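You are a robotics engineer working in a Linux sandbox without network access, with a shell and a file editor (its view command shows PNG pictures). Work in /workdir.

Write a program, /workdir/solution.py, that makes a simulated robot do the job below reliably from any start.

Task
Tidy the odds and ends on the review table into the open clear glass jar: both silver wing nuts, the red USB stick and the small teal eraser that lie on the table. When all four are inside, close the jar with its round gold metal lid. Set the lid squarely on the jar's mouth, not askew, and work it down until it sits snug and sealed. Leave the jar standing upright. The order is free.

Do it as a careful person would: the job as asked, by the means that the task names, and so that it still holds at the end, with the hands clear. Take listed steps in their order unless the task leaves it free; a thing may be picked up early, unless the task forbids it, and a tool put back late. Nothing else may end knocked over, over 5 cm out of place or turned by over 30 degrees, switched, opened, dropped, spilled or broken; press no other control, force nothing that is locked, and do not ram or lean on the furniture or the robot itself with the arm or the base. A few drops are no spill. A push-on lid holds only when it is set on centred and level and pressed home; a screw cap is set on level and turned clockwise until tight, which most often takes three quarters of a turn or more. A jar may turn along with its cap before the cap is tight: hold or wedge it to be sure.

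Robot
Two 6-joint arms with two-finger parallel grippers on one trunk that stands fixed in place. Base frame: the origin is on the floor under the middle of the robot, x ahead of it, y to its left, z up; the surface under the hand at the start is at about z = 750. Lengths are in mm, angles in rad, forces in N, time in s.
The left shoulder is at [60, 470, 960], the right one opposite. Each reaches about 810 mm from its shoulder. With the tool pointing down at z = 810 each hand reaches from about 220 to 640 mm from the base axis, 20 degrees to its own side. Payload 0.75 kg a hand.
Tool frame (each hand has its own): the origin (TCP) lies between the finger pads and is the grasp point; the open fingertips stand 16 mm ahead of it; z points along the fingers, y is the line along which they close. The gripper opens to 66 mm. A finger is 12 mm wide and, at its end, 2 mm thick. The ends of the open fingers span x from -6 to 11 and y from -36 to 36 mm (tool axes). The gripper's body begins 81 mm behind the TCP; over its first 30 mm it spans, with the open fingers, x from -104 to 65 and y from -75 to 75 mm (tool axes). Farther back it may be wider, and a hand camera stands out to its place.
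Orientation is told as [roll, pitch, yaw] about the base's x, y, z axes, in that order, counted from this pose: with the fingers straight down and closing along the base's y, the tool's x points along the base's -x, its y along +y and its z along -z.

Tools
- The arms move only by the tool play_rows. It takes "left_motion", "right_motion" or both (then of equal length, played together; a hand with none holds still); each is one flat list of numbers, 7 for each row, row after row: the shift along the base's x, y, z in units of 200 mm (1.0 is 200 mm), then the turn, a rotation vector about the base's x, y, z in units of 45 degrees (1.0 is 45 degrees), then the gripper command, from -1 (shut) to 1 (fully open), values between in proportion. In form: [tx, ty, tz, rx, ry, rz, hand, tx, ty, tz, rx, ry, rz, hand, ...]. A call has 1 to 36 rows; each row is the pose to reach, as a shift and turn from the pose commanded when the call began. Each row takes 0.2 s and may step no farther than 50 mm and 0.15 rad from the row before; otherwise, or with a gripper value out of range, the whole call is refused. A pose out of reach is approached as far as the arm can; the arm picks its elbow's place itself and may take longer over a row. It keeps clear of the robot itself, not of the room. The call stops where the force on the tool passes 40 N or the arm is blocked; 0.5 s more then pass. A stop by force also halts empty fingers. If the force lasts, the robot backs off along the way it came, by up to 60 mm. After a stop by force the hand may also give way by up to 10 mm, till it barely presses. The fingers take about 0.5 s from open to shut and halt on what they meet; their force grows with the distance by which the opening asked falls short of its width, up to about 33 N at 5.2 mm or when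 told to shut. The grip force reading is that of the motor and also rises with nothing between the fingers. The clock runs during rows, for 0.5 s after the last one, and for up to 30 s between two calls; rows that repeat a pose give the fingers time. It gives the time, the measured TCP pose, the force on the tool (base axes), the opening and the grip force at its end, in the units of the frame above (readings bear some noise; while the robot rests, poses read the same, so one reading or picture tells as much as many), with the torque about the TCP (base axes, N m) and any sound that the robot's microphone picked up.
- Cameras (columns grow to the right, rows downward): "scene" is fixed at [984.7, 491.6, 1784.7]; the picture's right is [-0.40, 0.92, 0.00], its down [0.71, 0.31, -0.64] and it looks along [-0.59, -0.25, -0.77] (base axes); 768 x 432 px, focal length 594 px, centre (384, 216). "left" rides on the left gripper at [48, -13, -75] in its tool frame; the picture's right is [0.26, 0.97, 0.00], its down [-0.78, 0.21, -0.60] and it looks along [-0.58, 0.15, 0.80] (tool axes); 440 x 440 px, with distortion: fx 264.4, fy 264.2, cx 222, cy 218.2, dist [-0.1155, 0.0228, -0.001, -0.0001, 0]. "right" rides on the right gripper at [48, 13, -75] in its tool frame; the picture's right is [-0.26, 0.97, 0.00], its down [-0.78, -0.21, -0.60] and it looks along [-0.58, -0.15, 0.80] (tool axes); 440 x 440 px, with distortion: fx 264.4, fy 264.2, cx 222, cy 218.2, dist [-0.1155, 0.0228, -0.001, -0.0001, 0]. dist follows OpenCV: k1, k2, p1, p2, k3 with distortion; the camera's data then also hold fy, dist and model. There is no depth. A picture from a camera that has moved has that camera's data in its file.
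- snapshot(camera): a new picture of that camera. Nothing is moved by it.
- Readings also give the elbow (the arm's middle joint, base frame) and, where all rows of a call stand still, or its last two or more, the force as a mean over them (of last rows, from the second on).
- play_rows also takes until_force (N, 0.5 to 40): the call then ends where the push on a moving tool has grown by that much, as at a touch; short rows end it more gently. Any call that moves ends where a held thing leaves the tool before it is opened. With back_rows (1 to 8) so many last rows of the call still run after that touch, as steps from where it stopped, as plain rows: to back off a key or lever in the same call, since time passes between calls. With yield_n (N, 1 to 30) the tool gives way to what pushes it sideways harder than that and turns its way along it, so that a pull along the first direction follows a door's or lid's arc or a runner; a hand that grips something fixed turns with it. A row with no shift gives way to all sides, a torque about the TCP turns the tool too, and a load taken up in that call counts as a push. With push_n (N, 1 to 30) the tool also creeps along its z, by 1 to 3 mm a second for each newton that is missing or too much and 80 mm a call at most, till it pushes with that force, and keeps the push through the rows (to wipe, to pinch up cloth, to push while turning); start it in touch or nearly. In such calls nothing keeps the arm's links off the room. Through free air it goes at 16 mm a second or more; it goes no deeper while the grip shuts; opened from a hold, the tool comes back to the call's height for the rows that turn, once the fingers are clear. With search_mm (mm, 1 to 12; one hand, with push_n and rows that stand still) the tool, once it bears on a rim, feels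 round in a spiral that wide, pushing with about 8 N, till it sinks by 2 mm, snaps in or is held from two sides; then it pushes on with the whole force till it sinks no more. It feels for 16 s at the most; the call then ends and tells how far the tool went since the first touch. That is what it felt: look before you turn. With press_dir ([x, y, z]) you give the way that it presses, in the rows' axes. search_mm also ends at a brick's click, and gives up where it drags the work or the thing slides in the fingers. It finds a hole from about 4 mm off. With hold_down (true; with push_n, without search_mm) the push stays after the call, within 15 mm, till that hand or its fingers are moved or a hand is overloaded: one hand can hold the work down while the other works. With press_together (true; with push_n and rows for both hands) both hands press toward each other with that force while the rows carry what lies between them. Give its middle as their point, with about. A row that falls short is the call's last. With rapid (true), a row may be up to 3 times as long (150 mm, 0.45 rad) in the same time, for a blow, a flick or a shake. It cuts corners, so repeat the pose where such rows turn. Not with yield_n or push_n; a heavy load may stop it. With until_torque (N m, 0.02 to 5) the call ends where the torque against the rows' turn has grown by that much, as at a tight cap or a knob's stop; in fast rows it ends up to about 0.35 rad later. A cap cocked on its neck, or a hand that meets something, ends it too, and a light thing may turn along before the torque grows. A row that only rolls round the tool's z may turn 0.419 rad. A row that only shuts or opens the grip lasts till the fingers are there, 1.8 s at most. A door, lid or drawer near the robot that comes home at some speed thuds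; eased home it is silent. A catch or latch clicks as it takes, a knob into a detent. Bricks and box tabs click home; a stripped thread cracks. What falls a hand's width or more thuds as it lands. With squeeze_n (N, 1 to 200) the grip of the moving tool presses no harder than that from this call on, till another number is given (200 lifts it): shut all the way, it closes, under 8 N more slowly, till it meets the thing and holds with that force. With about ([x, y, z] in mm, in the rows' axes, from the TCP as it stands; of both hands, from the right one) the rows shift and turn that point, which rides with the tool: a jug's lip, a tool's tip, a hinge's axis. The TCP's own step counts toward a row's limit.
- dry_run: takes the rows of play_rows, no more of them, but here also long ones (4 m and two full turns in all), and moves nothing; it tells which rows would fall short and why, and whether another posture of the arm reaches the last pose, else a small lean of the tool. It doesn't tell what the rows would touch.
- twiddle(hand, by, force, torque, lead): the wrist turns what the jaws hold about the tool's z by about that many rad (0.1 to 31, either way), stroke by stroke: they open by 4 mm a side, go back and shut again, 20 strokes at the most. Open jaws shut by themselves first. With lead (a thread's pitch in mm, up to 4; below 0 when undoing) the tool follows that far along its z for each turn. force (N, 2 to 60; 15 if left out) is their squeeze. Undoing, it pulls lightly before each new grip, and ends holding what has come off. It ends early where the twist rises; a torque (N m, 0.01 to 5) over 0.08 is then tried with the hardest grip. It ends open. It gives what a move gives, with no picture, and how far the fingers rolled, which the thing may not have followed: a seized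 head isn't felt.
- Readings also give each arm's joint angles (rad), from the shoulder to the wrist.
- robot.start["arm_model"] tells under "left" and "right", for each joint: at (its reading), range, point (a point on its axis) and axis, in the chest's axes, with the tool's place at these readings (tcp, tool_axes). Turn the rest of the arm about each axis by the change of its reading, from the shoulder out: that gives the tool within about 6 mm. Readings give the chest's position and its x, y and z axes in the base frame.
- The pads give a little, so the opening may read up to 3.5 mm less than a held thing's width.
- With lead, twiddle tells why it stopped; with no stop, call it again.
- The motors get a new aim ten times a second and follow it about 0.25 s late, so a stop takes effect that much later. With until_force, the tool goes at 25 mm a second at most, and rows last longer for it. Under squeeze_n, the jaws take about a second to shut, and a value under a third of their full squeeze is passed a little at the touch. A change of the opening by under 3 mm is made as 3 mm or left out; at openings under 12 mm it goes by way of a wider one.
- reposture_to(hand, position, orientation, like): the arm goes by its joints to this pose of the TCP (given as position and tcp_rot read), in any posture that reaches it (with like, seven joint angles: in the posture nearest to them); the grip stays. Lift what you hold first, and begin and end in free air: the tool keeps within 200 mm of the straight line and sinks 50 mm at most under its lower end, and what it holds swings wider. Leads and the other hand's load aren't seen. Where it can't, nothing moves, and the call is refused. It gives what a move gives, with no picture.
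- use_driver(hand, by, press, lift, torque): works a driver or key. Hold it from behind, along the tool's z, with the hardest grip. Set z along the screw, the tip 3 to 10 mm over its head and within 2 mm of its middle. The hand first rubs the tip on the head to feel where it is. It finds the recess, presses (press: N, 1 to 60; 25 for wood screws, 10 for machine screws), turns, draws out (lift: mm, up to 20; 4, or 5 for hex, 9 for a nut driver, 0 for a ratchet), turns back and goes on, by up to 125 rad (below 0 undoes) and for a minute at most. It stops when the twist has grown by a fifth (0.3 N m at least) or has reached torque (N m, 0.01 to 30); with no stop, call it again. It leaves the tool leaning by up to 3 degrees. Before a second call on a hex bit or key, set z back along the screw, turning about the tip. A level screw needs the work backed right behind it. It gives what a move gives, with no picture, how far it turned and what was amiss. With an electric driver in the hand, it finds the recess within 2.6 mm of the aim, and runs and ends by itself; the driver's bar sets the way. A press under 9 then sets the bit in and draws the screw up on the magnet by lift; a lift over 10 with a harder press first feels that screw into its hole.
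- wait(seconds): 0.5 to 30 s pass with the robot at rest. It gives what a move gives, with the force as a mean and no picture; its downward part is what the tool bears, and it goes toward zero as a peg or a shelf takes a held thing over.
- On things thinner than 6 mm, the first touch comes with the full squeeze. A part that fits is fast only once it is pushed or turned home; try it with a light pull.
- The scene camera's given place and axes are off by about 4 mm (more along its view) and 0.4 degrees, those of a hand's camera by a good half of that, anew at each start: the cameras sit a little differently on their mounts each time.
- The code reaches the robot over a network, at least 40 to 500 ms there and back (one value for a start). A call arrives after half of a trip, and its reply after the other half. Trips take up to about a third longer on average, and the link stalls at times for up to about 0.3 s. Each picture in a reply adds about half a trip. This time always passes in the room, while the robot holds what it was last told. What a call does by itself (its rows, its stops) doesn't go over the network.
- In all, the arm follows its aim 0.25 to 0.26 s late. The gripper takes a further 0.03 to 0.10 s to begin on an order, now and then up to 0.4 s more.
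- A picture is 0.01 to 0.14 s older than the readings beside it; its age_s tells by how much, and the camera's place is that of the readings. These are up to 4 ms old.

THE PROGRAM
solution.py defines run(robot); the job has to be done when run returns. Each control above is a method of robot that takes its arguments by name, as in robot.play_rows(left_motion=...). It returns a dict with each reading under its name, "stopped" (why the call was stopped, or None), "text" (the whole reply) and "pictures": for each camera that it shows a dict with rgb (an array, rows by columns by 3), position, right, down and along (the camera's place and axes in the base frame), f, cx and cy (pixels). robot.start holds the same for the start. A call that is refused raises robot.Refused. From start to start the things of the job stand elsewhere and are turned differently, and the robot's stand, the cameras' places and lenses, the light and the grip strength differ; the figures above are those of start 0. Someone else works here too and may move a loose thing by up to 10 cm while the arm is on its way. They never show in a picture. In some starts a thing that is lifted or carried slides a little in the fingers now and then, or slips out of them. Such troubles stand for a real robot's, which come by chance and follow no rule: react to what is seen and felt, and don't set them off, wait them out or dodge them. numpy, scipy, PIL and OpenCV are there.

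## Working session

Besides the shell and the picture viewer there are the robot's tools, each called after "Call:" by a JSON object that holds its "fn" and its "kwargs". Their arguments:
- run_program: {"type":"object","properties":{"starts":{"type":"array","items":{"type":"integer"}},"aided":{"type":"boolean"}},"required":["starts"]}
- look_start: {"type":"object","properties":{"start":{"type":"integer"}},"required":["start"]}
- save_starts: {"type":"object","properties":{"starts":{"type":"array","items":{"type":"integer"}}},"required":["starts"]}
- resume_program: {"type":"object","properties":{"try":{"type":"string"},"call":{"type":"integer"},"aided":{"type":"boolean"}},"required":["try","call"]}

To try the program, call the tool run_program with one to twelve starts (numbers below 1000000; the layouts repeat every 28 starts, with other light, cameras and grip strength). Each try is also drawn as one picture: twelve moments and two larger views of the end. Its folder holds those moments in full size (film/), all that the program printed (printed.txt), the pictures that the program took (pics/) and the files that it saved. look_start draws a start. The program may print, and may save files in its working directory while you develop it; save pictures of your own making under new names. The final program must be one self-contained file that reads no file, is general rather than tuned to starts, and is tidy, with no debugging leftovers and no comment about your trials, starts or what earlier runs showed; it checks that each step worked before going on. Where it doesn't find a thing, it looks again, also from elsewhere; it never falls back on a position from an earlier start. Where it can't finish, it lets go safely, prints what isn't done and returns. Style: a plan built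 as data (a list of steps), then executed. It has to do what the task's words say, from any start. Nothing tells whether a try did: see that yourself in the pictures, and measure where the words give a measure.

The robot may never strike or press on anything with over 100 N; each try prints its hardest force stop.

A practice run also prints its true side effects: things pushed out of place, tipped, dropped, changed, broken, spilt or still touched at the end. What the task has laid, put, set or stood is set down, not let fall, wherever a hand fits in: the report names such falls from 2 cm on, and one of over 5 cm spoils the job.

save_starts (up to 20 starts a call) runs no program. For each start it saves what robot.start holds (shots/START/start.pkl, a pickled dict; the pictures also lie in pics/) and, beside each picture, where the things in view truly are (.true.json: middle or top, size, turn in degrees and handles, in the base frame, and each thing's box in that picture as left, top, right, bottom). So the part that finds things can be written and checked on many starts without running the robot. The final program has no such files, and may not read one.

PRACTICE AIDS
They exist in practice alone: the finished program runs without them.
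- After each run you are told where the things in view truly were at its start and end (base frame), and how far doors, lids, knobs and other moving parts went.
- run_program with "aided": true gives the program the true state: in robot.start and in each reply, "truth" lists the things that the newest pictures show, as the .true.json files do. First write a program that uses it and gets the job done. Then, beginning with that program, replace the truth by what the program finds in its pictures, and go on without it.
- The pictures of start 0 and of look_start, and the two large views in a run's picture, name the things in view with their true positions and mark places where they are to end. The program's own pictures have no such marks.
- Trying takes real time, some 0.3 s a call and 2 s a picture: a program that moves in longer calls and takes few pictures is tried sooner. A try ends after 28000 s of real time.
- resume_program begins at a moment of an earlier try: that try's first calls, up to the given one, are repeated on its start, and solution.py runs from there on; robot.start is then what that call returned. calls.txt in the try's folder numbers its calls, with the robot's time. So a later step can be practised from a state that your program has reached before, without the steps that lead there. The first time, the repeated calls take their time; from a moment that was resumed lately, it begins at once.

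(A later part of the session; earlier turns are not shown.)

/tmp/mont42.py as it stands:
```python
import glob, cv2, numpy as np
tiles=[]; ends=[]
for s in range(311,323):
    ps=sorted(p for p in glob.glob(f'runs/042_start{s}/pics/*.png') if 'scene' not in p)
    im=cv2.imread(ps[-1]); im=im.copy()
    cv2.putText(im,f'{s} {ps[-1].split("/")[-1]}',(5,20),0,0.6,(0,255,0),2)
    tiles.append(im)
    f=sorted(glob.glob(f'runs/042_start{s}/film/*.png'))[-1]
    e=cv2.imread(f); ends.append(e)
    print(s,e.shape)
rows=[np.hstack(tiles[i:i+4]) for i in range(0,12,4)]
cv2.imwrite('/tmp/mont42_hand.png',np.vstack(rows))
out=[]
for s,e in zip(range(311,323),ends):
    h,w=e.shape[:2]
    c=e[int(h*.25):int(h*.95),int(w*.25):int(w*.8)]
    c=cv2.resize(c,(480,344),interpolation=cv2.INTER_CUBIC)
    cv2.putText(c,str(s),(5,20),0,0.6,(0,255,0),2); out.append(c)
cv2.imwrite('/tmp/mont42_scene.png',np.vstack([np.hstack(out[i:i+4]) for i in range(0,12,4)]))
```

Call:
{"fn": "run_program", "kwargs": {"starts": [323,324,325,326,327,328,329,330,331,332,333,334]}}

```text
start 323: the program ran to its end; ended at 346 s after 157 calls; force stops 0; side effects: none; picture: runs/045_start323/film.png
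truly, at the start (base frame, mm): wing nut middle [516.0, 94.0, 760.0], turned 47.0 degrees; glass storage jar middle [417.0, -48.0, 797.0], turned -41.0 degrees; wing nut middle [366.0, 149.0, 760.0], turned 140.0 degrees; usb stick middle [328.0, 275.0, 754.0], turned -71.0 degrees; eraser middle [337.0, -341.0, 756.0], turned -55.0 degrees; lid middle [470.0, -220.0, 825.0], turned -90.0 degrees; dial middle [470.0, -220.0, 798.0], turned to 0.0 degrees (shut 0.0, open 355.0); kitchen timer middle [470.0, -220.0, 767.0], turned -90.0 degrees; tare button middle [644.0, 154.0, 768.0], slid to -0.0 (shut 0.0, open 2.0); calliper slider middle [633.0, 56.0, 757.0], slid to 12.0 (shut 0.0, open 145.0); digital calliper middle [624.0, -1.0, 754.0], turned -90.0 degrees; scale power button middle [644.0, 246.0, 768.0], slid to -0.0 (shut 0.0, open 2.0)
truly, at the end (base frame, mm): wing nut middle [432.0, -51.0, 766.0], turned 126.0 degrees; glass storage jar middle [418.0, -47.0, 797.0], turned -41.0 degrees; wing nut middle [423.0, -71.0, 761.0], turned -166.0 degrees; usb stick middle [438.0, -38.0, 770.0], turned -65.0 degrees; eraser middle [409.0, -42.0, 761.0], turned 69.0 degrees; dial middle [470.0, -220.0, 798.0], turned to 0.0 degrees (shut 0.0, open 355.0); kitchen timer middle [470.0, -220.0, 767.0], turned -90.0 degrees; rubber stamp middle [630.0, -480.0, 785.0], turned -90.0 degrees; index card middle [625.0, -330.0, 751.0], turned -87.0 degrees
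truly, parts that move: dial turns from 0 (shut) to 355 (open) degrees: 0 at the start, 0 to 0 on the way, 0 at the end; tare button slides from 0 (shut) to 2 (open) mm: -0 at the start, -0 to -0 on the way, -0 at the end; calliper slider slides from 0 (shut) to 145 (open) mm: 12 at the start, 12 to 12 on the way, 12 at the end; scale power button slides from 0 (shut) to 2 (open) mm: -0 at the start, -0 to -0 on the way, -0 at the end; torch button slides from 0 (shut) to 2 (open) mm: -0 at the start, -0 to -0 on the way, -0 at the end; ink pad lid turns from 0 (shut) to 150 (open) degrees: -0 at the start, -0 to -0 on the way, -0 at the end; small carton lid turns from 0 (shut) to 150 (open) degrees: -0 at the start, -0 to -0 on the way, -0 at the end
The jar is filled and sealed.

start 324: the program ran to its end; ended at 371 s after 170 calls; force stops 0; side effects: none; picture: runs/045_start324/film.png
truly, at the start (base frame, mm): wing nut middle [378.0, 105.0, 760.0], turned -179.0 degrees; glass storage jar middle [351.0, 26.0, 797.0], turned 53.0 degrees; wing nut middle [457.0, 89.0, 760.0], turned 175.0 degrees; usb stick middle [516.0, 267.0, 754.0], turned -177.0 degrees; eraser middle [399.0, -130.0, 756.0], turned 89.0 degrees; lid middle [470.0, -120.0, 825.0], turned -90.0 degrees; dial middle [470.0, -120.0, 798.0], turned to 0.0 degrees (shut 0.0, open 355.0); kitchen timer middle [470.0, -120.0, 767.0], turned -90.0 degrees; calliper slider middle [633.0, 156.0, 757.0], slid to 12.0 (shut 0.0, open 145.0); digital calliper middle [624.0, 99.0, 754.0], turned -90.0 degrees; tare button middle [644.0, 254.0, 768.0], slid to -0.0 (shut 0.0, open 2.0)
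truly, at the end (base frame, mm): wing nut middle [349.0, 32.0, 773.0], turned -55.0 degrees; glass storage jar middle [351.0, 26.0, 797.0], turned 53.0 degrees; wing nut middle [370.0, 38.0, 760.0], turned 119.0 degrees; usb stick middle [353.0, 23.0, 759.0], turned 132.0 degrees; eraser middle [341.0, 15.0, 766.0], turned 132.0 degrees; rubber stamp middle [630.0, -380.0, 785.0], turned -90.0 degrees
truly, parts that move: dial turns from 0 (shut) to 355 (open) degrees: 0 at the start, 0 to 0 on the way, 0 at the end; calliper slider slides from 0 (shut) to 145 (open) mm: 12 at the start, 12 to 12 on the way, 12 at the end; tare button slides from 0 (shut) to 2 (open) mm: -0 at the start, -0 to -0 on the way, -0 at the end; ink pad lid turns from 0 (shut) to 150 (open) degrees: -0 at the start, -0 to -0 on the way, -0 at the end; torch button slides from 0 (shut) to 2 (open) mm: -0 at the start, -0 to -0 on the way, -0 at the end; scale power button slides from 0 (shut) to 2 (open) mm: -0 at the start, -0 to -0 on the way, -0 at the end; small carton lid turns from 0 (shut) to 150 (open) degrees: -0 at the start, -0 to -0 on the way, -0 at the end
The jar is filled and sealed.

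start 325: the program ran to its end; ended at 326 s after 167 calls; force stops 0; side effects: none; picture: runs/045_start325/film.png
truly, at the start (base frame, mm): wing nut middle [470.0, 80.0, 760.0], turned -52.0 degrees; glass storage jar middle [353.0, 83.0, 797.0], turned 68.0 degrees; wing nut middle [440.0, 323.0, 760.0], turned -160.0 degrees; usb stick middle [357.0, 393.0, 754.0], turned 25.0 degrees; eraser middle [543.0, -336.0, 756.0], turned 121.0 degrees; lid middle [470.0, -120.0, 825.0], turned -90.0 degrees; dial middle [470.0, -120.0, 798.0], turned to 0.0 degrees (shut 0.0, open 355.0); kitchen timer middle [470.0, -120.0, 767.0], turned -90.0 degrees; padlock middle [640.0, -100.0, 757.0], turned -70.0 degrees; index card middle [625.0, -230.0, 751.0], turned -87.0 degrees; digital calliper middle [624.0, 99.0, 754.0], turned -90.0 degrees
truly, at the end (base frame, mm): wing nut middle [369.0, 106.0, 768.0], turned -32.0 degrees; glass storage jar middle [353.0, 83.0, 797.0], turned 68.0 degrees; wing nut middle [368.0, 91.0, 763.0], turned 68.0 degrees; usb stick middle [346.0, 82.0, 776.0], turned -57.0 degrees; eraser middle [349.0, 84.0, 761.0], turned -100.0 degrees; lid middle [353.0, 83.0, 847.0], turned -64.0 degrees; rubber stamp middle [630.0, -380.0, 785.0], turned -90.0 degrees
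truly, parts that move: dial turns from 0 (shut) to 355 (open) degrees: 0 at the start, 0 to 0 on the way, 0 at the end; calliper slider slides from 0 (shut) to 145 (open) mm: 12 at the start, 12 to 12 on the way, 12 at the end; ink pad lid turns from 0 (shut) to 150 (open) degrees: -0 at the start, -0 to -0 on the way, -0 at the end; torch button slides from 0 (shut) to 2 (open) mm: -0 at the start, -0 to -0 on the way, -0 at the end; tare button slides from 0 (shut) to 2 (open) mm: -0 at the start, -0 to -0 on the way, -0 at the end; scale power button slides from 0 (shut) to 2 (open) mm: -0 at the start, -0 to -0 on the way, -0 at the end; small carton lid turns from 0 (shut) to 150 (open) degrees: -0 at the start, -0 to -0 on the way, -0 at the end
The jar is filled and sealed.

start 326: the program ran to its end; ended at 381 s after 165 calls; force stops 0; side effects: none; picture: runs/045_start326/film.png
truly, at the start (base frame, mm): wing nut middle [509.0, 170.0, 760.0], turned 80.0 degrees; glass storage jar middle [455.0, -47.0, 797.0], turned 129.0 degrees; wing nut middle [426.0, 39.0, 760.0], turned 153.0 degrees; usb stick middle [386.0, 200.0, 754.0], turned 150.0 degrees; eraser middle [546.0, -429.0, 756.0], turned 53.0 degrees; lid middle [520.0, -170.0, 825.0], turned -90.0 degrees; dial middle [520.0, -170.0, 798.0], turned to 0.0 degrees (shut 0.0, open 355.0); kitchen timer middle [520.0, -170.0, 767.0], turned -90.0 degrees; index card middle [675.0, -280.0, 751.0], turned -87.0 degrees; padlock middle [690.0, -150.0, 757.0], turned -70.0 degrees; rubber stamp middle [680.0, -430.0, 785.0], turned -90.0 degrees; calliper slider middle [683.0, 106.0, 757.0], slid to 12.0 (shut 0.0, open 145.0); digital calliper middle [674.0, 49.0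, 754.0], turned -90.0 degrees
truly, at the end (base frame, mm): wing nut middle [452.0, -59.0, 769.0], turned 105.0 degrees; glass storage jar middle [455.0, -47.0, 797.0], turned 129.0 degrees; usb stick middle [470.0, -37.0, 771.0], turned 120.0 degrees; eraser middle [454.0, -44.0, 761.0], turned 45.0 degrees; dial middle [520.0, -170.0, 798.0], turned to 0.0 degrees (shut 0.0, open 355.0); kitchen timer middle [520.0, -170.0, 767.0], turned -90.0 degrees
truly, parts that move: dial turns from 0 (shut) to 355 (open) degrees: 0 at the start, 0 to 0 on the way, 0 at the end; calliper slider slides from 0 (shut) to 145 (open) mm: 12 at the start, 12 to 12 on the way, 12 at the end; ink pad lid turns from 0 (shut) to 150 (open) degrees: -0 at the start, -0 to -0 on the way, -0 at the end; torch button slides from 0 (shut) to 2 (open) mm: -0 at the start, -0 to -0 on the way, -0 at the end; tare button slides from 0 (shut) to 2 (open) mm: -0 at the start, -0 to -0 on the way, -0 at the end; scale power button slides from 0 (shut) to 2 (open) mm: -0 at the start, -0 to -0 on the way, -0 at the end
The jar is filled and sealed.

start 327: the program ran to its end; ended at 350 s after 164 calls; force stops 0; side effects: none; picture: runs/045_start327/film.png
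truly, at the start (base frame, mm): wing nut middle [548.0, 217.0, 760.0], turned 122.0 degrees; glass storage jar middle [387.0, 87.0, 797.0], turned 96.0 degrees; wing nut middle [385.0, 220.0, 760.0], turned -80.0 degrees; usb stick middle [470.0, 192.0, 754.0], turned -1.0 degrees; eraser middle [471.0, -351.0, 756.0], turned 53.0 degrees; lid middle [520.0, -120.0, 825.0], turned -90.0 degrees; dial middle [520.0, -120.0, 798.0], turned to 0.0 degrees (shut 0.0, open 355.0); kitchen timer middle [520.0, -120.0, 767.0], turned -90.0 degrees; calliper slider middle [683.0, 156.0, 757.0], slid to 12.0 (shut 0.0, open 145.0); tare button middle [694.0, 254.0, 768.0], slid to -0.0 (shut 0.0, open 2.0); digital calliper middle [674.0, 99.0, 754.0], turned -90.0 degrees; scale power button middle [694.0, 346.0, 768.0], slid to -0.0 (shut 0.0, open 2.0); padlock middle [690.0, -100.0, 757.0], turned -70.0 degrees
truly, at the end (base frame, mm): wing nut middle [363.0, 92.0, 762.0], turned 86.0 degrees; glass storage jar middle [388.0, 88.0, 797.0], turned 97.0 degrees; wing nut middle [370.0, 109.0, 767.0], turned 73.0 degrees; usb stick middle [390.0, 96.0, 772.0], turned -71.0 degrees; eraser middle [390.0, 83.0, 761.0], turned 38.0 degrees; lid middle [388.0, 88.0, 847.0], turned -63.0 degrees
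truly, parts that move: dial turns from 0 (shut) to 355 (open) degrees: 0 at the start, 0 to 0 on the way, 0 at the end; calliper slider slides from 0 (shut) to 145 (open) mm: 12 at the start, 12 to 12 on the way, 12 at the end; tare button slides from 0 (shut) to 2 (open) mm: -0 at the start, -0 to -0 on the way, -0 at the end; scale power button slides from 0 (shut) to 2 (open) mm: -0 at the start, -0 to -0 on the way, -0 at the end; ink pad lid turns from 0 (shut) to 150 (open) degrees: -0 at the start, -0 to -0 on the way, -0 at the end; torch button slides from 0 (shut) to 2 (open) mm: -0 at the start, -0 to -0 on the way, -0 at the end
The jar is filled and sealed.

start 328: the program ran to its end; ended at 334 s after 174 calls; force stops 0; side effects: none; picture: runs/045_start328/film.png
truly, at the start (base frame, mm): wing nut middle [508.0, 86.0, 760.0], turned 7.0 degrees; glass storage jar middle [478.0, -23.0, 797.0], turned 91.0 degrees; wing nut middle [496.0, 183.0, 760.0], turned -13.0 degrees; usb stick middle [542.0, 329.0, 754.0], turned 105.0 degrees; eraser middle [412.0, -343.0, 756.0], turned -42.0 degrees; lid middle [470.0, -170.0, 825.0], turned -90.0 degrees; dial middle [470.0, -170.0, 798.0], turned to 0.0 degrees (shut 0.0, open 355.0); kitchen timer middle [470.0, -170.0, 767.0], turned -90.0 degrees; tare button middle [644.0, 204.0, 768.0], slid to -0.0 (shut 0.0, open 2.0); calliper slider middle [633.0, 106.0, 757.0], slid to 12.0 (shut 0.0, open 145.0); scale power button middle [644.0, 296.0, 768.0], slid to -0.0 (shut 0.0, open 2.0); padlock middle [640.0, -150.0, 757.0], turned -70.0 degrees; digital calliper middle [624.0, 49.0, 754.0], turned -90.0 degrees; digital scale middle [700.0, 250.0, 760.0], turned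 -90.0 degrees; index card middle [625.0, -280.0, 751.0], turned -87.0 degrees
truly, at the end (base frame, mm): wing nut middle [499.0, -26.0, 781.0], turned -58.0 degrees; glass storage jar middle [478.0, -23.0, 797.0], turned 91.0 degrees; wing nut middle [493.0, -8.0, 773.0], turned 3.0 degrees; usb stick middle [489.0, -37.0, 768.0], turned -136.0 degrees; eraser middle [476.0, -18.0, 761.0], turned 72.0 degrees; dial middle [470.0, -170.0, 798.0], turned to 0.0 degrees (shut 0.0, open 355.0); rubber stamp middle [630.0, -430.0, 785.0], turned -90.0 degrees; kitchen timer middle [470.0, -170.0, 767.0], turned -90.0 degrees
truly, parts that move: dial turns from 0 (shut) to 355 (open) degrees: 0 at the start, 0 to 0 on the way, 0 at the end; tare button slides from 0 (shut) to 2 (open) mm: -0 at the start, -0 to -0 on the way, -0 at the end; calliper slider slides from 0 (shut) to 145 (open) mm: 12 at the start, 12 to 12 on the way, 12 at the end; scale power button slides from 0 (shut) to 2 (open) mm: -0 at the start, -0 to -0 on the way, -0 at the end; torch button slides from 0 (shut) to 2 (open) mm: -0 at the start, -0 to -0 on the way, -0 at the end; ink pad lid turns from 0 (shut) to 150 (open) degrees: -0 at the start, -0 to -0 on the way, -0 at the end; small carton lid turns from 0 (shut) to 150 (open) degrees: -0 at the start, -0 to -0 on the way, -0 at the end; turntable button slides from 0 (shut) to 2 (open) mm: -0 at the start, -0 to -0 on the way, -0 at the end
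The jar is filled and sealed.

start 329: the program ran to its end; ended at 342 s after 170 calls; force stops 0; side effects: none; picture: runs/045_start329/film.png
truly, at the start (base frame, mm): wing nut middle [321.0, 136.0, 760.0], turned -88.0 degrees; glass storage jar middle [412.0, -14.0, 797.0], turned -53.0 degrees; wing nut middle [381.0, 88.0, 760.0], turned -69.0 degrees; usb stick middle [461.0, 193.0, 754.0], turned 12.0 degrees; eraser middle [379.0, -183.0, 756.0], turned -25.0 degrees; lid middle [470.0, -170.0, 825.0], turned -90.0 degrees; dial middle [470.0, -170.0, 798.0], turned to 0.0 degrees (shut 0.0, open 355.0); kitchen timer middle [470.0, -170.0, 767.0], turned -90.0 degrees; padlock middle [640.0, -150.0, 757.0], turned -70.0 degrees; index card middle [625.0, -280.0, 751.0], turned -87.0 degrees; digital calliper middle [624.0, 49.0, 754.0], turned -90.0 degrees
truly, at the end (base frame, mm): wing nut middle [434.0, -10.0, 766.0], turned -104.0 degrees; glass storage jar middle [412.0, -14.0, 797.0], turned -52.0 degrees; wing nut middle [433.0, -32.0, 769.0], turned -138.0 degrees; usb stick middle [415.0, -27.0, 771.0], turned -28.0 degrees; eraser middle [409.0, -12.0, 761.0], turned 62.0 degrees; dial middle [470.0, -170.0, 798.0], turned to 0.0 degrees (shut 0.0, open 355.0); rubber stamp middle [630.0, -430.0, 785.0], turned -90.0 degrees; kitchen timer middle [470.0, -170.0, 767.0], turned -90.0 degrees
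truly, parts that move: dial turns from 0 (shut) to 355 (open) degrees: 0 at the start, 0 to 0 on the way, 0 at the end; ink pad lid turns from 0 (shut) to 150 (open) degrees: -0 at the start, -0 to -0 on the way, -0 at the end; calliper slider slides from 0 (shut) to 145 (open) mm: 12 at the start, 12 to 12 on the way, 12 at the end; torch button slides from 0 (shut) to 2 (open) mm: -0 at the start, -0 to -0 on the way, -0 at the end; tare button slides from 0 (shut) to 2 (open) mm: -0 at the start, -0 to -0 on the way, -0 at the end; scale power button slides from 0 (shut) to 2 (open) mm: -0 at the start, -0 to -0 on the way, -0 at the end
The jar is filled and sealed.

start 330: the program ran to its end; ended at 347 s after 180 calls; force stops 0; side effects: none; picture: runs/045_start330/film.png
truly, at the start (base frame, mm): wing nut middle [554.0, 97.0, 760.0], turned 13.0 degrees; glass storage jar middle [410.0, -48.0, 797.0], turned -100.0 degrees; wing nut middle [440.0, 242.0, 760.0], turned -76.0 degrees; usb stick middle [590.0, 274.0, 754.0], turned -140.0 degrees; eraser middle [533.0, -260.0, 756.0], turned -112.0 degrees; lid middle [520.0, -170.0, 825.0], turned -90.0 degrees; dial middle [520.0, -170.0, 798.0], turned to 0.0 degrees (shut 0.0, open 355.0); kitchen timer middle [520.0, -170.0, 767.0], turned -90.0 degrees; padlock middle [690.0, -150.0, 757.0], turned -70.0 degrees; index card middle [675.0, -280.0, 751.0], turned -87.0 degrees
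truly, at the end (base frame, mm): wing nut middle [422.0, -76.0, 777.0], turned -157.0 degrees; glass storage jar middle [408.0, -47.0, 797.0], turned -99.0 degrees; wing nut middle [395.0, -61.0, 773.0], turned -94.0 degrees; usb stick middle [425.0, -54.0, 767.0], turned 63.0 degrees; eraser middle [409.0, -42.0, 761.0], turned -131.0 degrees; dial middle [520.0, -170.0, 798.0], turned to 0.0 degrees (shut 0.0, open 355.0)
truly, parts that move: dial turns from 0 (shut) to 355 (open) degrees: 0 at the start, 0 to 0 on the way, 0 at the end; calliper slider slides from 0 (shut) to 145 (open) mm: 12 at the start, 12 to 12 on the way, 12 at the end; torch button slides from 0 (shut) to 2 (open) mm: -0 at the start, -0 to -0 on the way, -0 at the end; tare button slides from 0 (shut) to 2 (open) mm: -0 at the start, -0 to -0 on the way, -0 at the end; scale power button slides from 0 (shut) to 2 (open) mm: -0 at the start, -0 to -0 on the way, -0 at the end; ink pad lid turns from 0 (shut) to 150 (open) degrees: -0 at the start, -0 to -0 on the way, -0 at the end; small carton lid turns from 0 (shut) to 150 (open) degrees: -0 at the start, -0 to -0 on the way, -0 at the end
The jar is filled and sealed.

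start 331: the program ran to its end; ended at 367 s after 178 calls; force stops 1, the hardest at 47 N; side effects: none; picture: runs/045_start331/film.png
truly, at the start (base frame, mm): wing nut middle [333.0, 88.0, 760.0], turned -53.0 degrees; glass storage jar middle [486.0, -105.0, 797.0], turned 59.0 degrees; wing nut middle [322.0, -1.0, 760.0], turned -65.0 degrees; usb stick middle [362.0, 217.0, 754.0], turned -144.0 degrees; eraser middle [415.0, -451.0, 756.0], turned -152.0 degrees; lid middle [470.0, -220.0, 825.0], turned -90.0 degrees; dial middle [470.0, -220.0, 798.0], turned to 0.0 degrees (shut 0.0, open 355.0); kitchen timer middle [470.0, -220.0, 767.0], turned -90.0 degrees; padlock middle [640.0, -200.0, 757.0], turned -70.0 degrees; index card middle [625.0, -330.0, 751.0], turned -87.0 degrees
truly, at the end (base frame, mm): wing nut middle [493.0, -116.0, 765.0], turned -46.0 degrees; glass storage jar middle [486.0, -105.0, 797.0], turned 60.0 degrees; wing nut middle [505.0, -81.0, 772.0], turned 141.0 degrees; usb stick middle [497.0, -95.0, 759.0], turned 135.0 degrees; eraser middle [474.0, -115.0, 766.0], turned -57.0 degrees; dial middle [470.0, -220.0, 798.0], turned to 0.0 degrees (shut 0.0, open 355.0); kitchen timer middle [470.0, -220.0, 767.0], turned -90.0 degrees; rubber stamp middle [630.0, -480.0, 785.0], turned -90.0 degrees
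truly, parts that move: dial turns from 0 (shut) to 355 (open) degrees: 0 at the start, 0 to 0 on the way, 0 at the end; calliper slider slides from 0 (shut) to 145 (open) mm: 12 at the start, 12 to 12 on the way, 12 at the end; tare button slides from 0 (shut) to 2 (open) mm: -0 at the start, -0 to -0 on the way, -0 at the end; ink pad lid turns from 0 (shut) to 150 (open) degrees: -0 at the start, -0 to -0 on the way, -0 at the end; torch button slides from 0 (shut) to 2 (open) mm: -0 at the start, -0 to -0 on the way, -0 at the end; scale power button slides from 0 (shut) to 2 (open) mm: -0 at the start, -0 to -0 on the way, -0 at the end; small carton lid turns from 0 (shut) to 150 (open) degrees: -0 at the start, -0 to -0 on the way, -0 at the end
The jar is filled and sealed.

start 332: the program ran to its end; ended at 371 s after 191 calls; force stops 0; side effects: none; picture: runs/045_start332/film.png
truly, at the start (base frame, mm): wing nut middle [486.0, 84.0, 760.0], turned 87.0 degrees; glass storage jar middle [408.0, -43.0, 797.0], turned 92.0 degrees; wing nut middle [451.0, 178.0, 760.0], turned -71.0 degrees; usb stick middle [354.0, 300.0, 754.0], turned -160.0 degrees; eraser middle [529.0, -309.0, 756.0], turned 146.0 degrees; lid middle [470.0, -220.0, 825.0], turned -90.0 degrees; dial middle [470.0, -220.0, 798.0], turned to 0.0 degrees (shut 0.0, open 355.0); kitchen timer middle [470.0, -220.0, 767.0], turned -90.0 degrees; padlock middle [640.0, -200.0, 757.0], turned -70.0 degrees
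truly, at the end (base frame, mm): wing nut middle [414.0, -66.0, 767.0], turned 162.0 degrees; glass storage jar middle [408.0, -43.0, 797.0], turned 92.0 degrees; wing nut middle [421.0, -34.0, 770.0], turned -39.0 degrees; usb stick middle [390.0, -45.0, 771.0], turned 102.0 degrees; eraser middle [412.0, -44.0, 761.0], turned 11.0 degrees; dial middle [470.0, -220.0, 798.0], turned to 0.0 degrees (shut 0.0, open 355.0); kitchen timer middle [470.0, -220.0, 767.0], turned -90.0 degrees; rubber stamp middle [630.0, -480.0, 785.0], turned -90.0 degrees
truly, parts that move: dial turns from 0 (shut) to 355 (open) degrees: 0 at the start, 0 to 0 on the way, 0 at the end; calliper slider slides from 0 (shut) to 145 (open) mm: 12 at the start, 12 to 12 on the way, 12 at the end; torch button slides from 0 (shut) to 2 (open) mm: -0 at the start, -0 to -0 on the way, -0 at the end; tare button slides from 0 (shut) to 2 (open) mm: -0 at the start, -0 to -0 on the way, -0 at the end; scale power button slides from 0 (shut) to 2 (open) mm: -0 at the start, -0 to -0 on the way, -0 at the end; ink pad lid turns from 0 (shut) to 150 (open) degrees: -0 at the start, -0 to -0 on the way, -0 at the end; small carton lid turns from 0 (shut) to 150 (open) degrees: -0 at the start, -0 to -0 on the way, -0 at the end
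Trying to put the USB stick into the jar: the fingers have missed the USB stick.
The jar is filled and sealed.

start 333: the program ran to its end; ended at 370 s after 176 calls; force stops 0; side effects: none; picture: runs/045_start333/film.png
truly, at the start (base frame, mm): wing nut middle [515.0, 178.0, 760.0], turned -4.0 degrees; glass storage jar middle [438.0, 9.0, 797.0], turned -147.0 degrees; wing nut middle [409.0, 164.0, 760.0], turned -82.0 degrees; usb stick middle [358.0, 249.0, 754.0], turned -140.0 degrees; eraser middle [434.0, -257.0, 756.0], turned 123.0 degrees; lid middle [520.0, -220.0, 825.0], turned -90.0 degrees; dial middle [520.0, -220.0, 798.0], turned to 0.0 degrees (shut 0.0, open 355.0); kitchen timer middle [520.0, -220.0, 767.0], turned -90.0 degrees; padlock middle [690.0, -200.0, 757.0], turned -70.0 degrees; digital calliper middle [674.0, -1.0, 754.0], turned -90.0 degrees
truly, at the end (base frame, mm): wing nut middle [434.0, -18.0, 770.0], turned -3.0 degrees; glass storage jar middle [438.0, 9.0, 797.0], turned -147.0 degrees; wing nut middle [440.0, 2.0, 776.0], turned 135.0 degrees; usb stick middle [444.0, 21.0, 771.0], turned 164.0 degrees; eraser middle [436.0, 5.0, 761.0], turned -77.0 degrees; dial middle [520.0, -220.0, 798.0], turned to 0.0 degrees (shut 0.0, open 355.0); kitchen timer middle [520.0, -220.0, 767.0], turned -90.0 degrees
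truly, parts that move: dial turns from 0 (shut) to 355 (open) degrees: 0 at the start, 0 to 0 on the way, 0 at the end; calliper slider slides from 0 (shut) to 145 (open) mm: 12 at the start, 12 to 12 on the way, 12 at the end; ink pad lid turns from 0 (shut) to 150 (open) degrees: -0 at the start, -0 to -0 on the way, -0 at the end; torch button slides from 0 (shut) to 2 (open) mm: -0 at the start, -0 to -0 on the way, -0 at the end; tare button slides from 0 (shut) to 2 (open) mm: -0 at the start, -0 to -0 on the way, -0 at the end; scale power button slides from 0 (shut) to 2 (open) mm: -0 at the start, -0 to -0 on the way, -0 at the end; small carton lid turns from 0 (shut) to 150 (open) degrees: -0 at the start, -0 to -0 on the way, -0 at the end
The jar is filled and sealed.

start 334: the program ran to its end; ended at 335 s after 164 calls; force stops 0; side effects: none; picture: runs/045_start334/film.png
truly, at the start (base frame, mm): wing nut middle [453.0, 188.0, 760.0], turned -125.0 degrees; glass storage jar middle [379.0, 32.0, 797.0], turned 89.0 degrees; wing nut middle [291.0, 193.0, 760.0], turned 13.0 degrees; usb stick middle [373.0, 398.0, 754.0], turned -136.0 degrees; eraser middle [299.0, -364.0, 756.0], turned -131.0 degrees; lid middle [420.0, -170.0, 825.0], turned -90.0 degrees; dial middle [420.0, -170.0, 798.0], turned to 0.0 degrees (shut 0.0, open 355.0); kitchen timer middle [420.0, -170.0, 767.0], turned -90.0 degrees; padlock middle [590.0, -150.0, 757.0], turned -70.0 degrees; calliper slider middle [583.0, 106.0, 757.0], slid to 12.0 (shut 0.0, open 145.0); tare button middle [594.0, 204.0, 768.0], slid to -0.0 (shut 0.0, open 2.0); digital calliper middle [574.0, 49.0, 754.0], turned -90.0 degrees; scale power button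 middle [594.0, 296.0, 768.0], slid to -0.0 (shut 0.0, open 2.0); index card middle [575.0, -280.0, 751.0], turned -87.0 degrees; digital scale middle [650.0, 250.0, 760.0], turned -90.0 degrees
truly, at the end (base frame, mm): wing nut middle [403.0, 50.0, 765.0], turned 109.0 degrees; glass storage jar middle [379.0, 32.0, 797.0], turned 89.0 degrees; wing nut middle [376.0, 36.0, 785.0], turned -47.0 degrees; usb stick middle [379.0, 34.0, 771.0], turned 124.0 degrees; eraser middle [378.0, 30.0, 761.0], turned -122.0 degrees; rubber stamp middle [580.0, -430.0, 785.0], turned -90.0 degrees; dial middle [420.0, -170.0, 798.0], turned to 0.0 degrees (shut 0.0, open 355.0); kitchen timer middle [420.0, -170.0, 767.0], turned -90.0 degrees; index card middle [575.0, -280.0, 751.0], turned -87.0 degrees
truly, parts that move: dial turns from 0 (shut) to 355 (open) degrees: 0 at the start, 0 to 0 on the way, 0 at the end; calliper slider slides from 0 (shut) to 145 (open) mm: 12 at the start, 12 to 12 on the way, 12 at the end; tare button slides from 0 (shut) to 2 (open) mm: -0 at the start, -0 to -0 on the way, -0 at the end; scale power button slides from 0 (shut) to 2 (open) mm: -0 at the start, -0 to -0 on the way, -0 at the end; small carton lid turns from 0 (shut) to 150 (open) degrees: -0 at the start, -0 to -0 on the way, -0 at the end; ink pad lid turns from 0 (shut) to 150 (open) degrees: -0 at the start, -0 to -0 on the way, -0 at the end; torch button slides from 0 (shut) to 2 (open) mm: -0 at the start, -0 to -0 on the way, -0 at the end
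The jar is filled and sealed.
```

```bash
cd /workdir; sed -e 's/range(311,323)/range(323,335)/g; s/042_/045_/g; s/mont42/mont45/g' /tmp/mont42.py > /tmp/mont45.py; python3 /tmp/mont45.py >/dev/null; for s in 326 332; do ls runs/045_start$s/pics/*.png | xargs -n1 basename | tr '\n' ' '; echo; done; tail -22 runs/045_start331/calls.txt | tr '\n' ';'
```

```text
000_left.png 000_right.png 000_scene.png 004_scene.png 005_scene.png 009_right.png 012_right.png 015_right.png 017_right.png 020_right.png 024_right.png 028_left.png 031_left.png 034_left.png 036_left.png 039_left.png 041_left.png 044_scene.png 045_scene.png 047_right.png 050_scene.png 051_right.png 061_right.png 071_scene.png 073_left.png 076_scene.png 077_left.png 085_left.png 094_scene.png 096_left.png 098_scene.png 099_left.png 109_left.png 117_scene.png 119_left.png 121_scene.png 122_left.png 132_left.png 142_right.png 145_right.png 148_left.png 152_right.png 156_right.png 164_right.png 172_right.png 182_right.png 195_right.png 
000_left.png 000_right.png 000_scene.png 004_scene.png 005_scene.png 009_right.png 012_right.png 015_right.png 017_right.png 020_right.png 023_right.png 027_left.png 030_left.png 033_left.png 035_left.png 037_left.png 040_left.png 043_scene.png 044_scene.png 046_right.png 049_scene.png 050_right.png 062_right.png 073_scene.png 075_left.png 078_scene.png 079_left.png 093_scene.png 095_left.png 097_scene.png 098_left.png 106_left.png 116_scene.png 118_left.png 120_scene.png 121_left.png 132_left.png 143_scene.png 145_left.png 147_scene.png 148_left.png 155_left.png 169_right.png 171_right.png 175_left.png 178_right.png 183_right.png 192_right.png 197_right.png 209_right.png 219_right.png 
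157 334.2 s play_rows;158 335.5 s play_rows;159 338.0 s reposture_to;160 339.3 s play_rows;161 339.5 s snapshot;162 342.4 s play_rows;163 343.7 s play_rows;164 344.9 s play_rows;165 346.0 s play_rows;166 347.1 s play_rows;167 348.2 s play_rows;168 349.3 s play_rows;169 351.0 s play_rows;170 352.6 s play_rows;171 354.1 s play_rows;172 355.6 s play_rows;173 357.1 s play_rows;174 358.6 s play_rows;175 360.1 s play_rows;176 362.4 s play_rows;177 362.6 s snapshot;178 367.0 s play_rows;
```

View /tmp/mont45_hand.png

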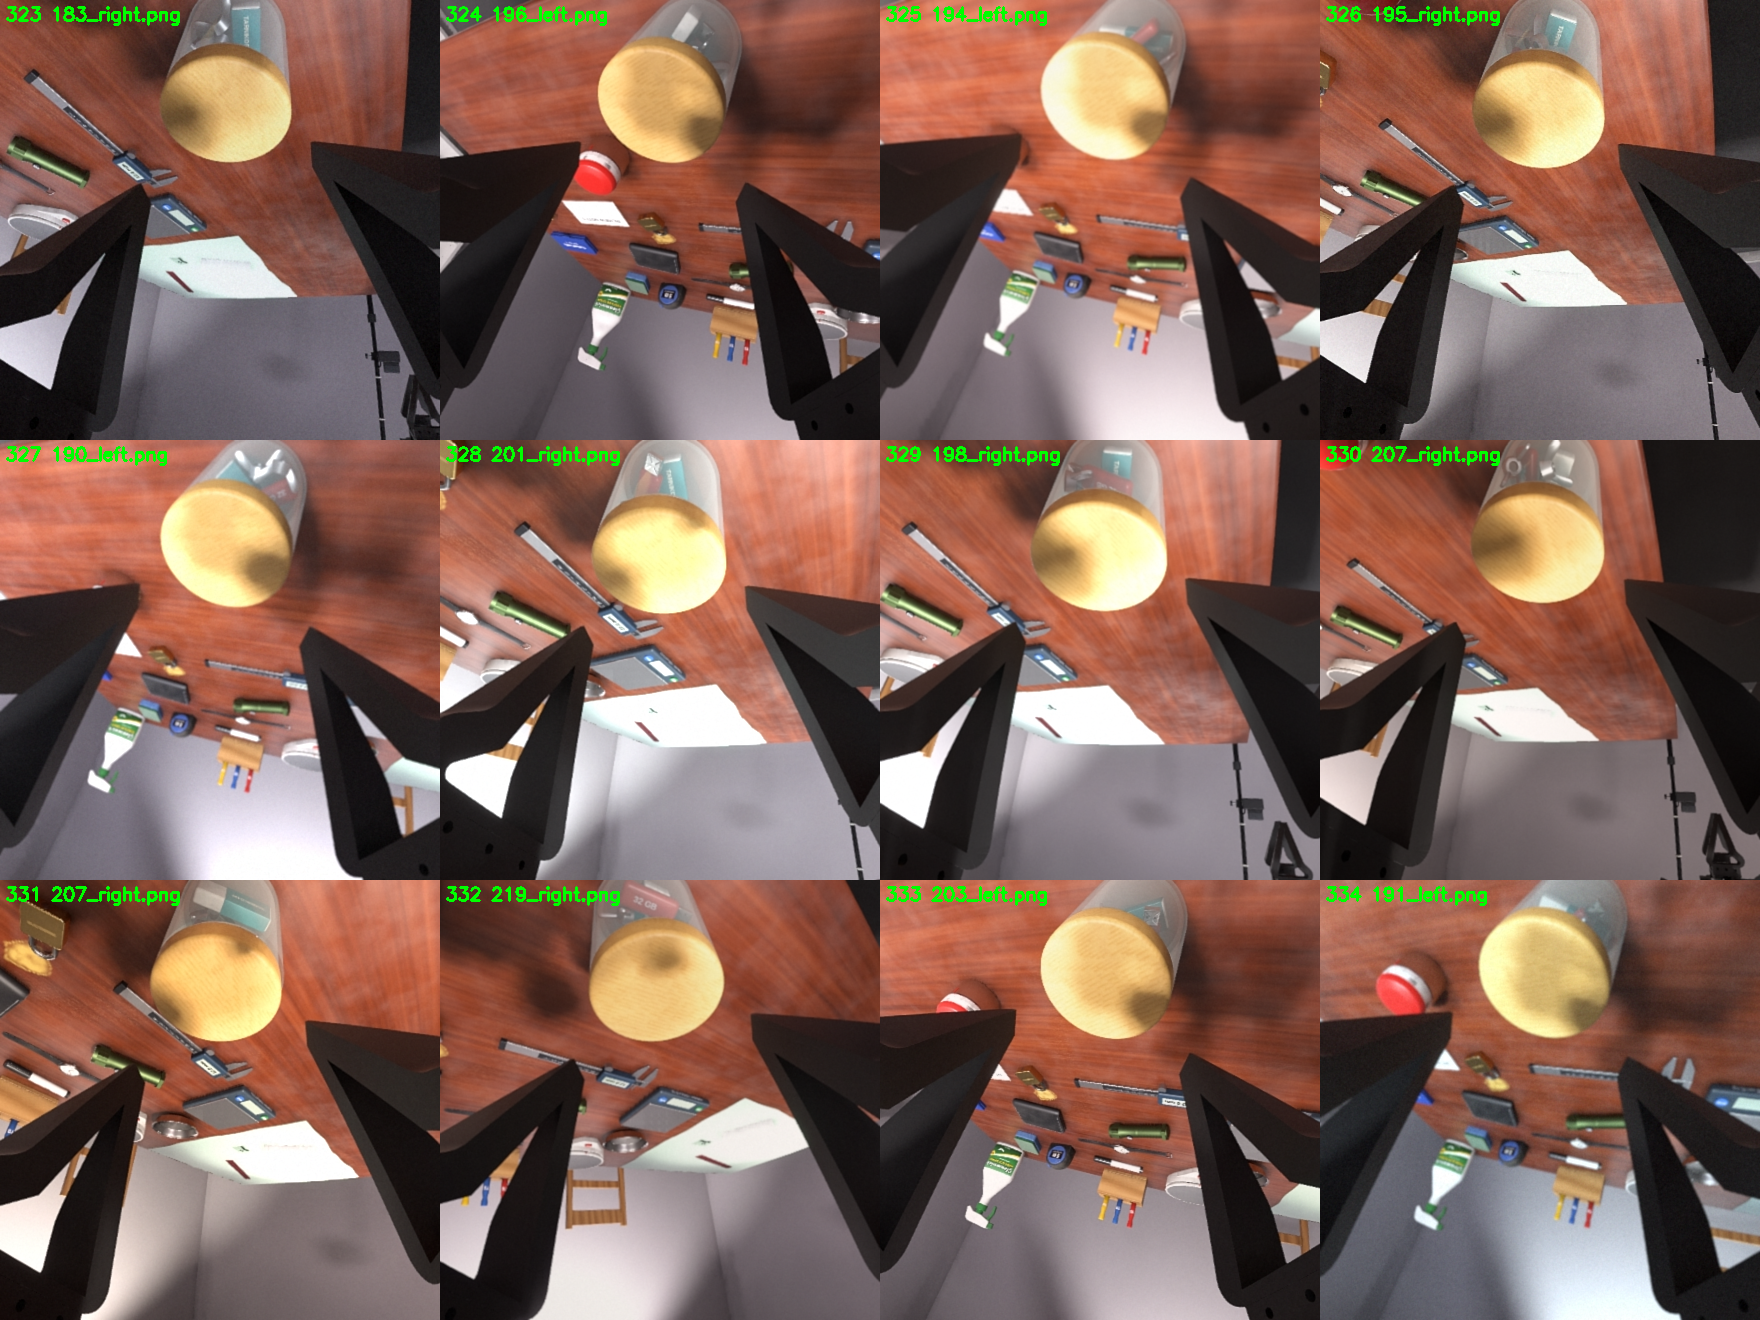

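View /tmp/mont45_scene.png

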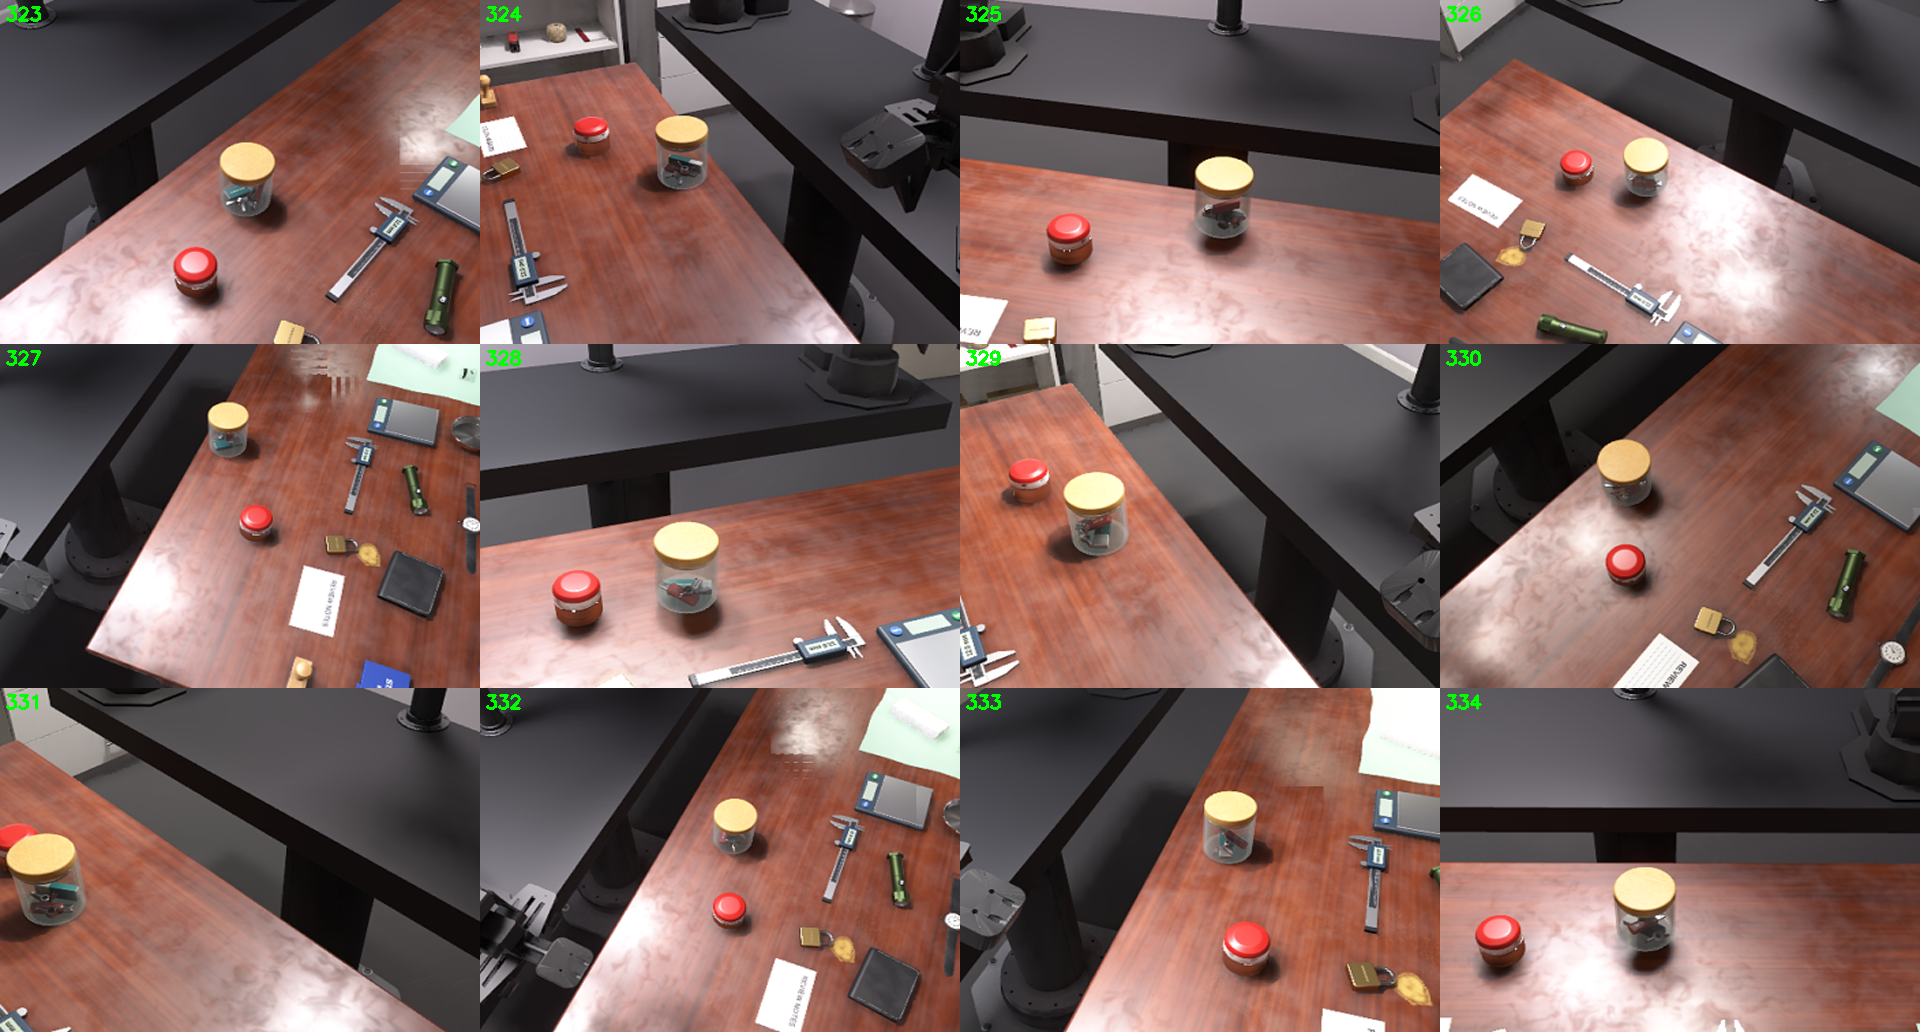

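```bash
cd /workdir; python3 - <<'E'
import cv2, numpy as np
names=['109_left','132_left','142_right','145_right','148_left','152_right']
t=[]
for n in names:
    im=cv2.imread(f'runs/045_start326/pics/{n}.png'); im=cv2.resize(im,(660,660),interpolation=cv2.INTER_CUBIC)
    cv2.putText(im,n,(5,25),0,0.8,(0,255,0),2); t.append(im)
cv2.imwrite('/tmp/m326.png',np.vstack([np.hstack(t[:3]),np.hstack(t[3:])]))
E
```

```text
(no output)
```

View /tmp/m326.png

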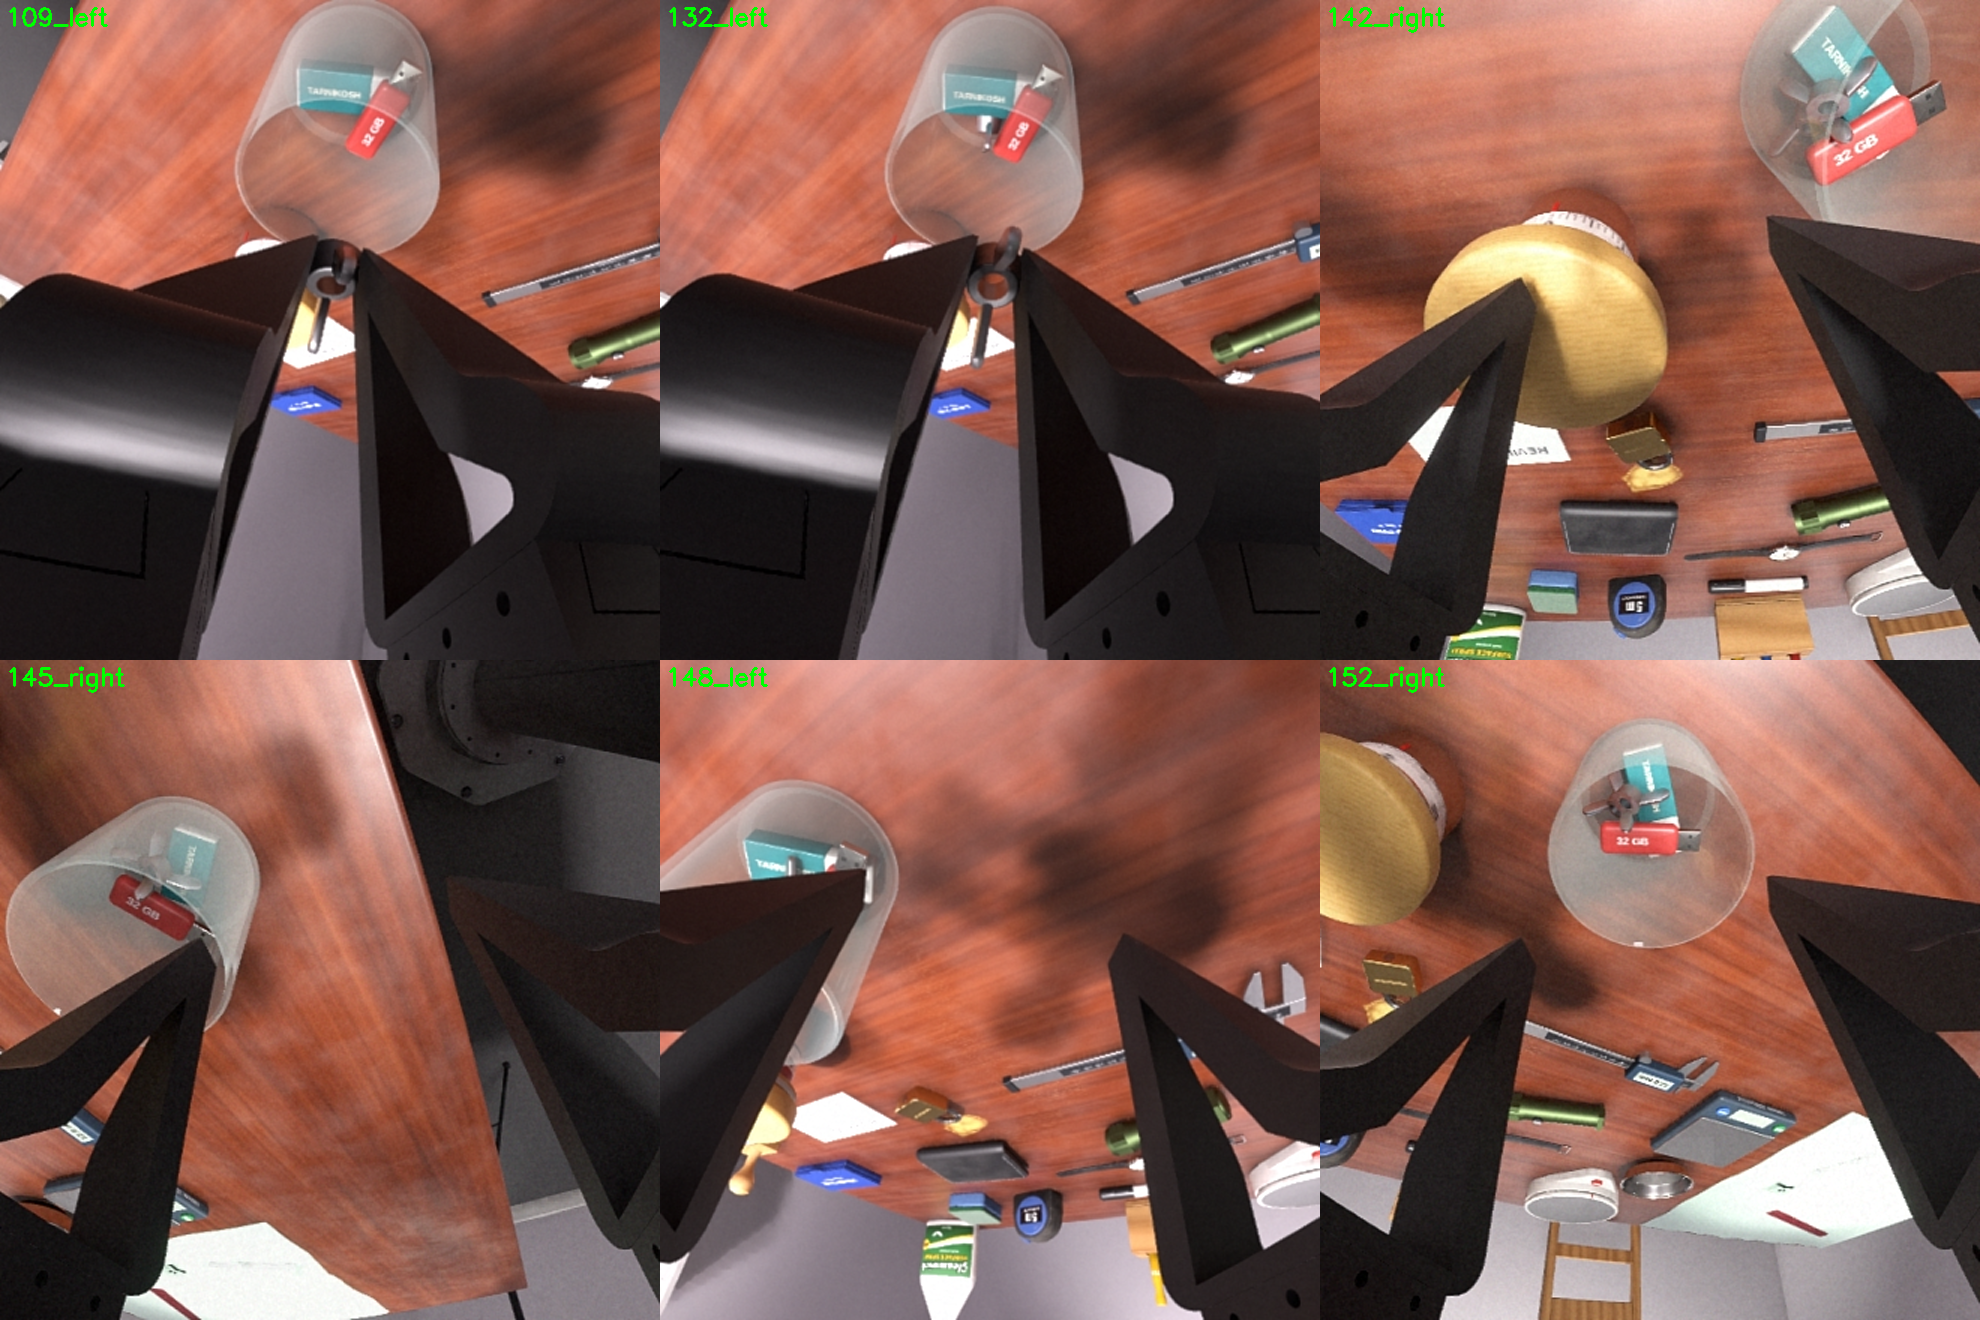

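```bash
cd /workdir; cat > solution.py <<'E'
def run(robot):
    s = robot.start
    print(s.get("time"), s.get("stopped"), s.get("heard"), s.get("right_position"), s.get("right_force"))
E
python3 - <<'E'
import cv2, numpy as np
d='runs/045_start332/pics/'
a=[cv2.imread(d+n+'.png') for n in ('078_scene','093_scene')]
b=[cv2.resize(cv2.imread(d+n+'.png'),(512,512)) for n in ('075_left','079_left','098_left')]
cv2.imwrite('/tmp/m332.png',np.vstack([np.hstack(a),np.hstack(b)]))
E
```

```text
(no output)
```

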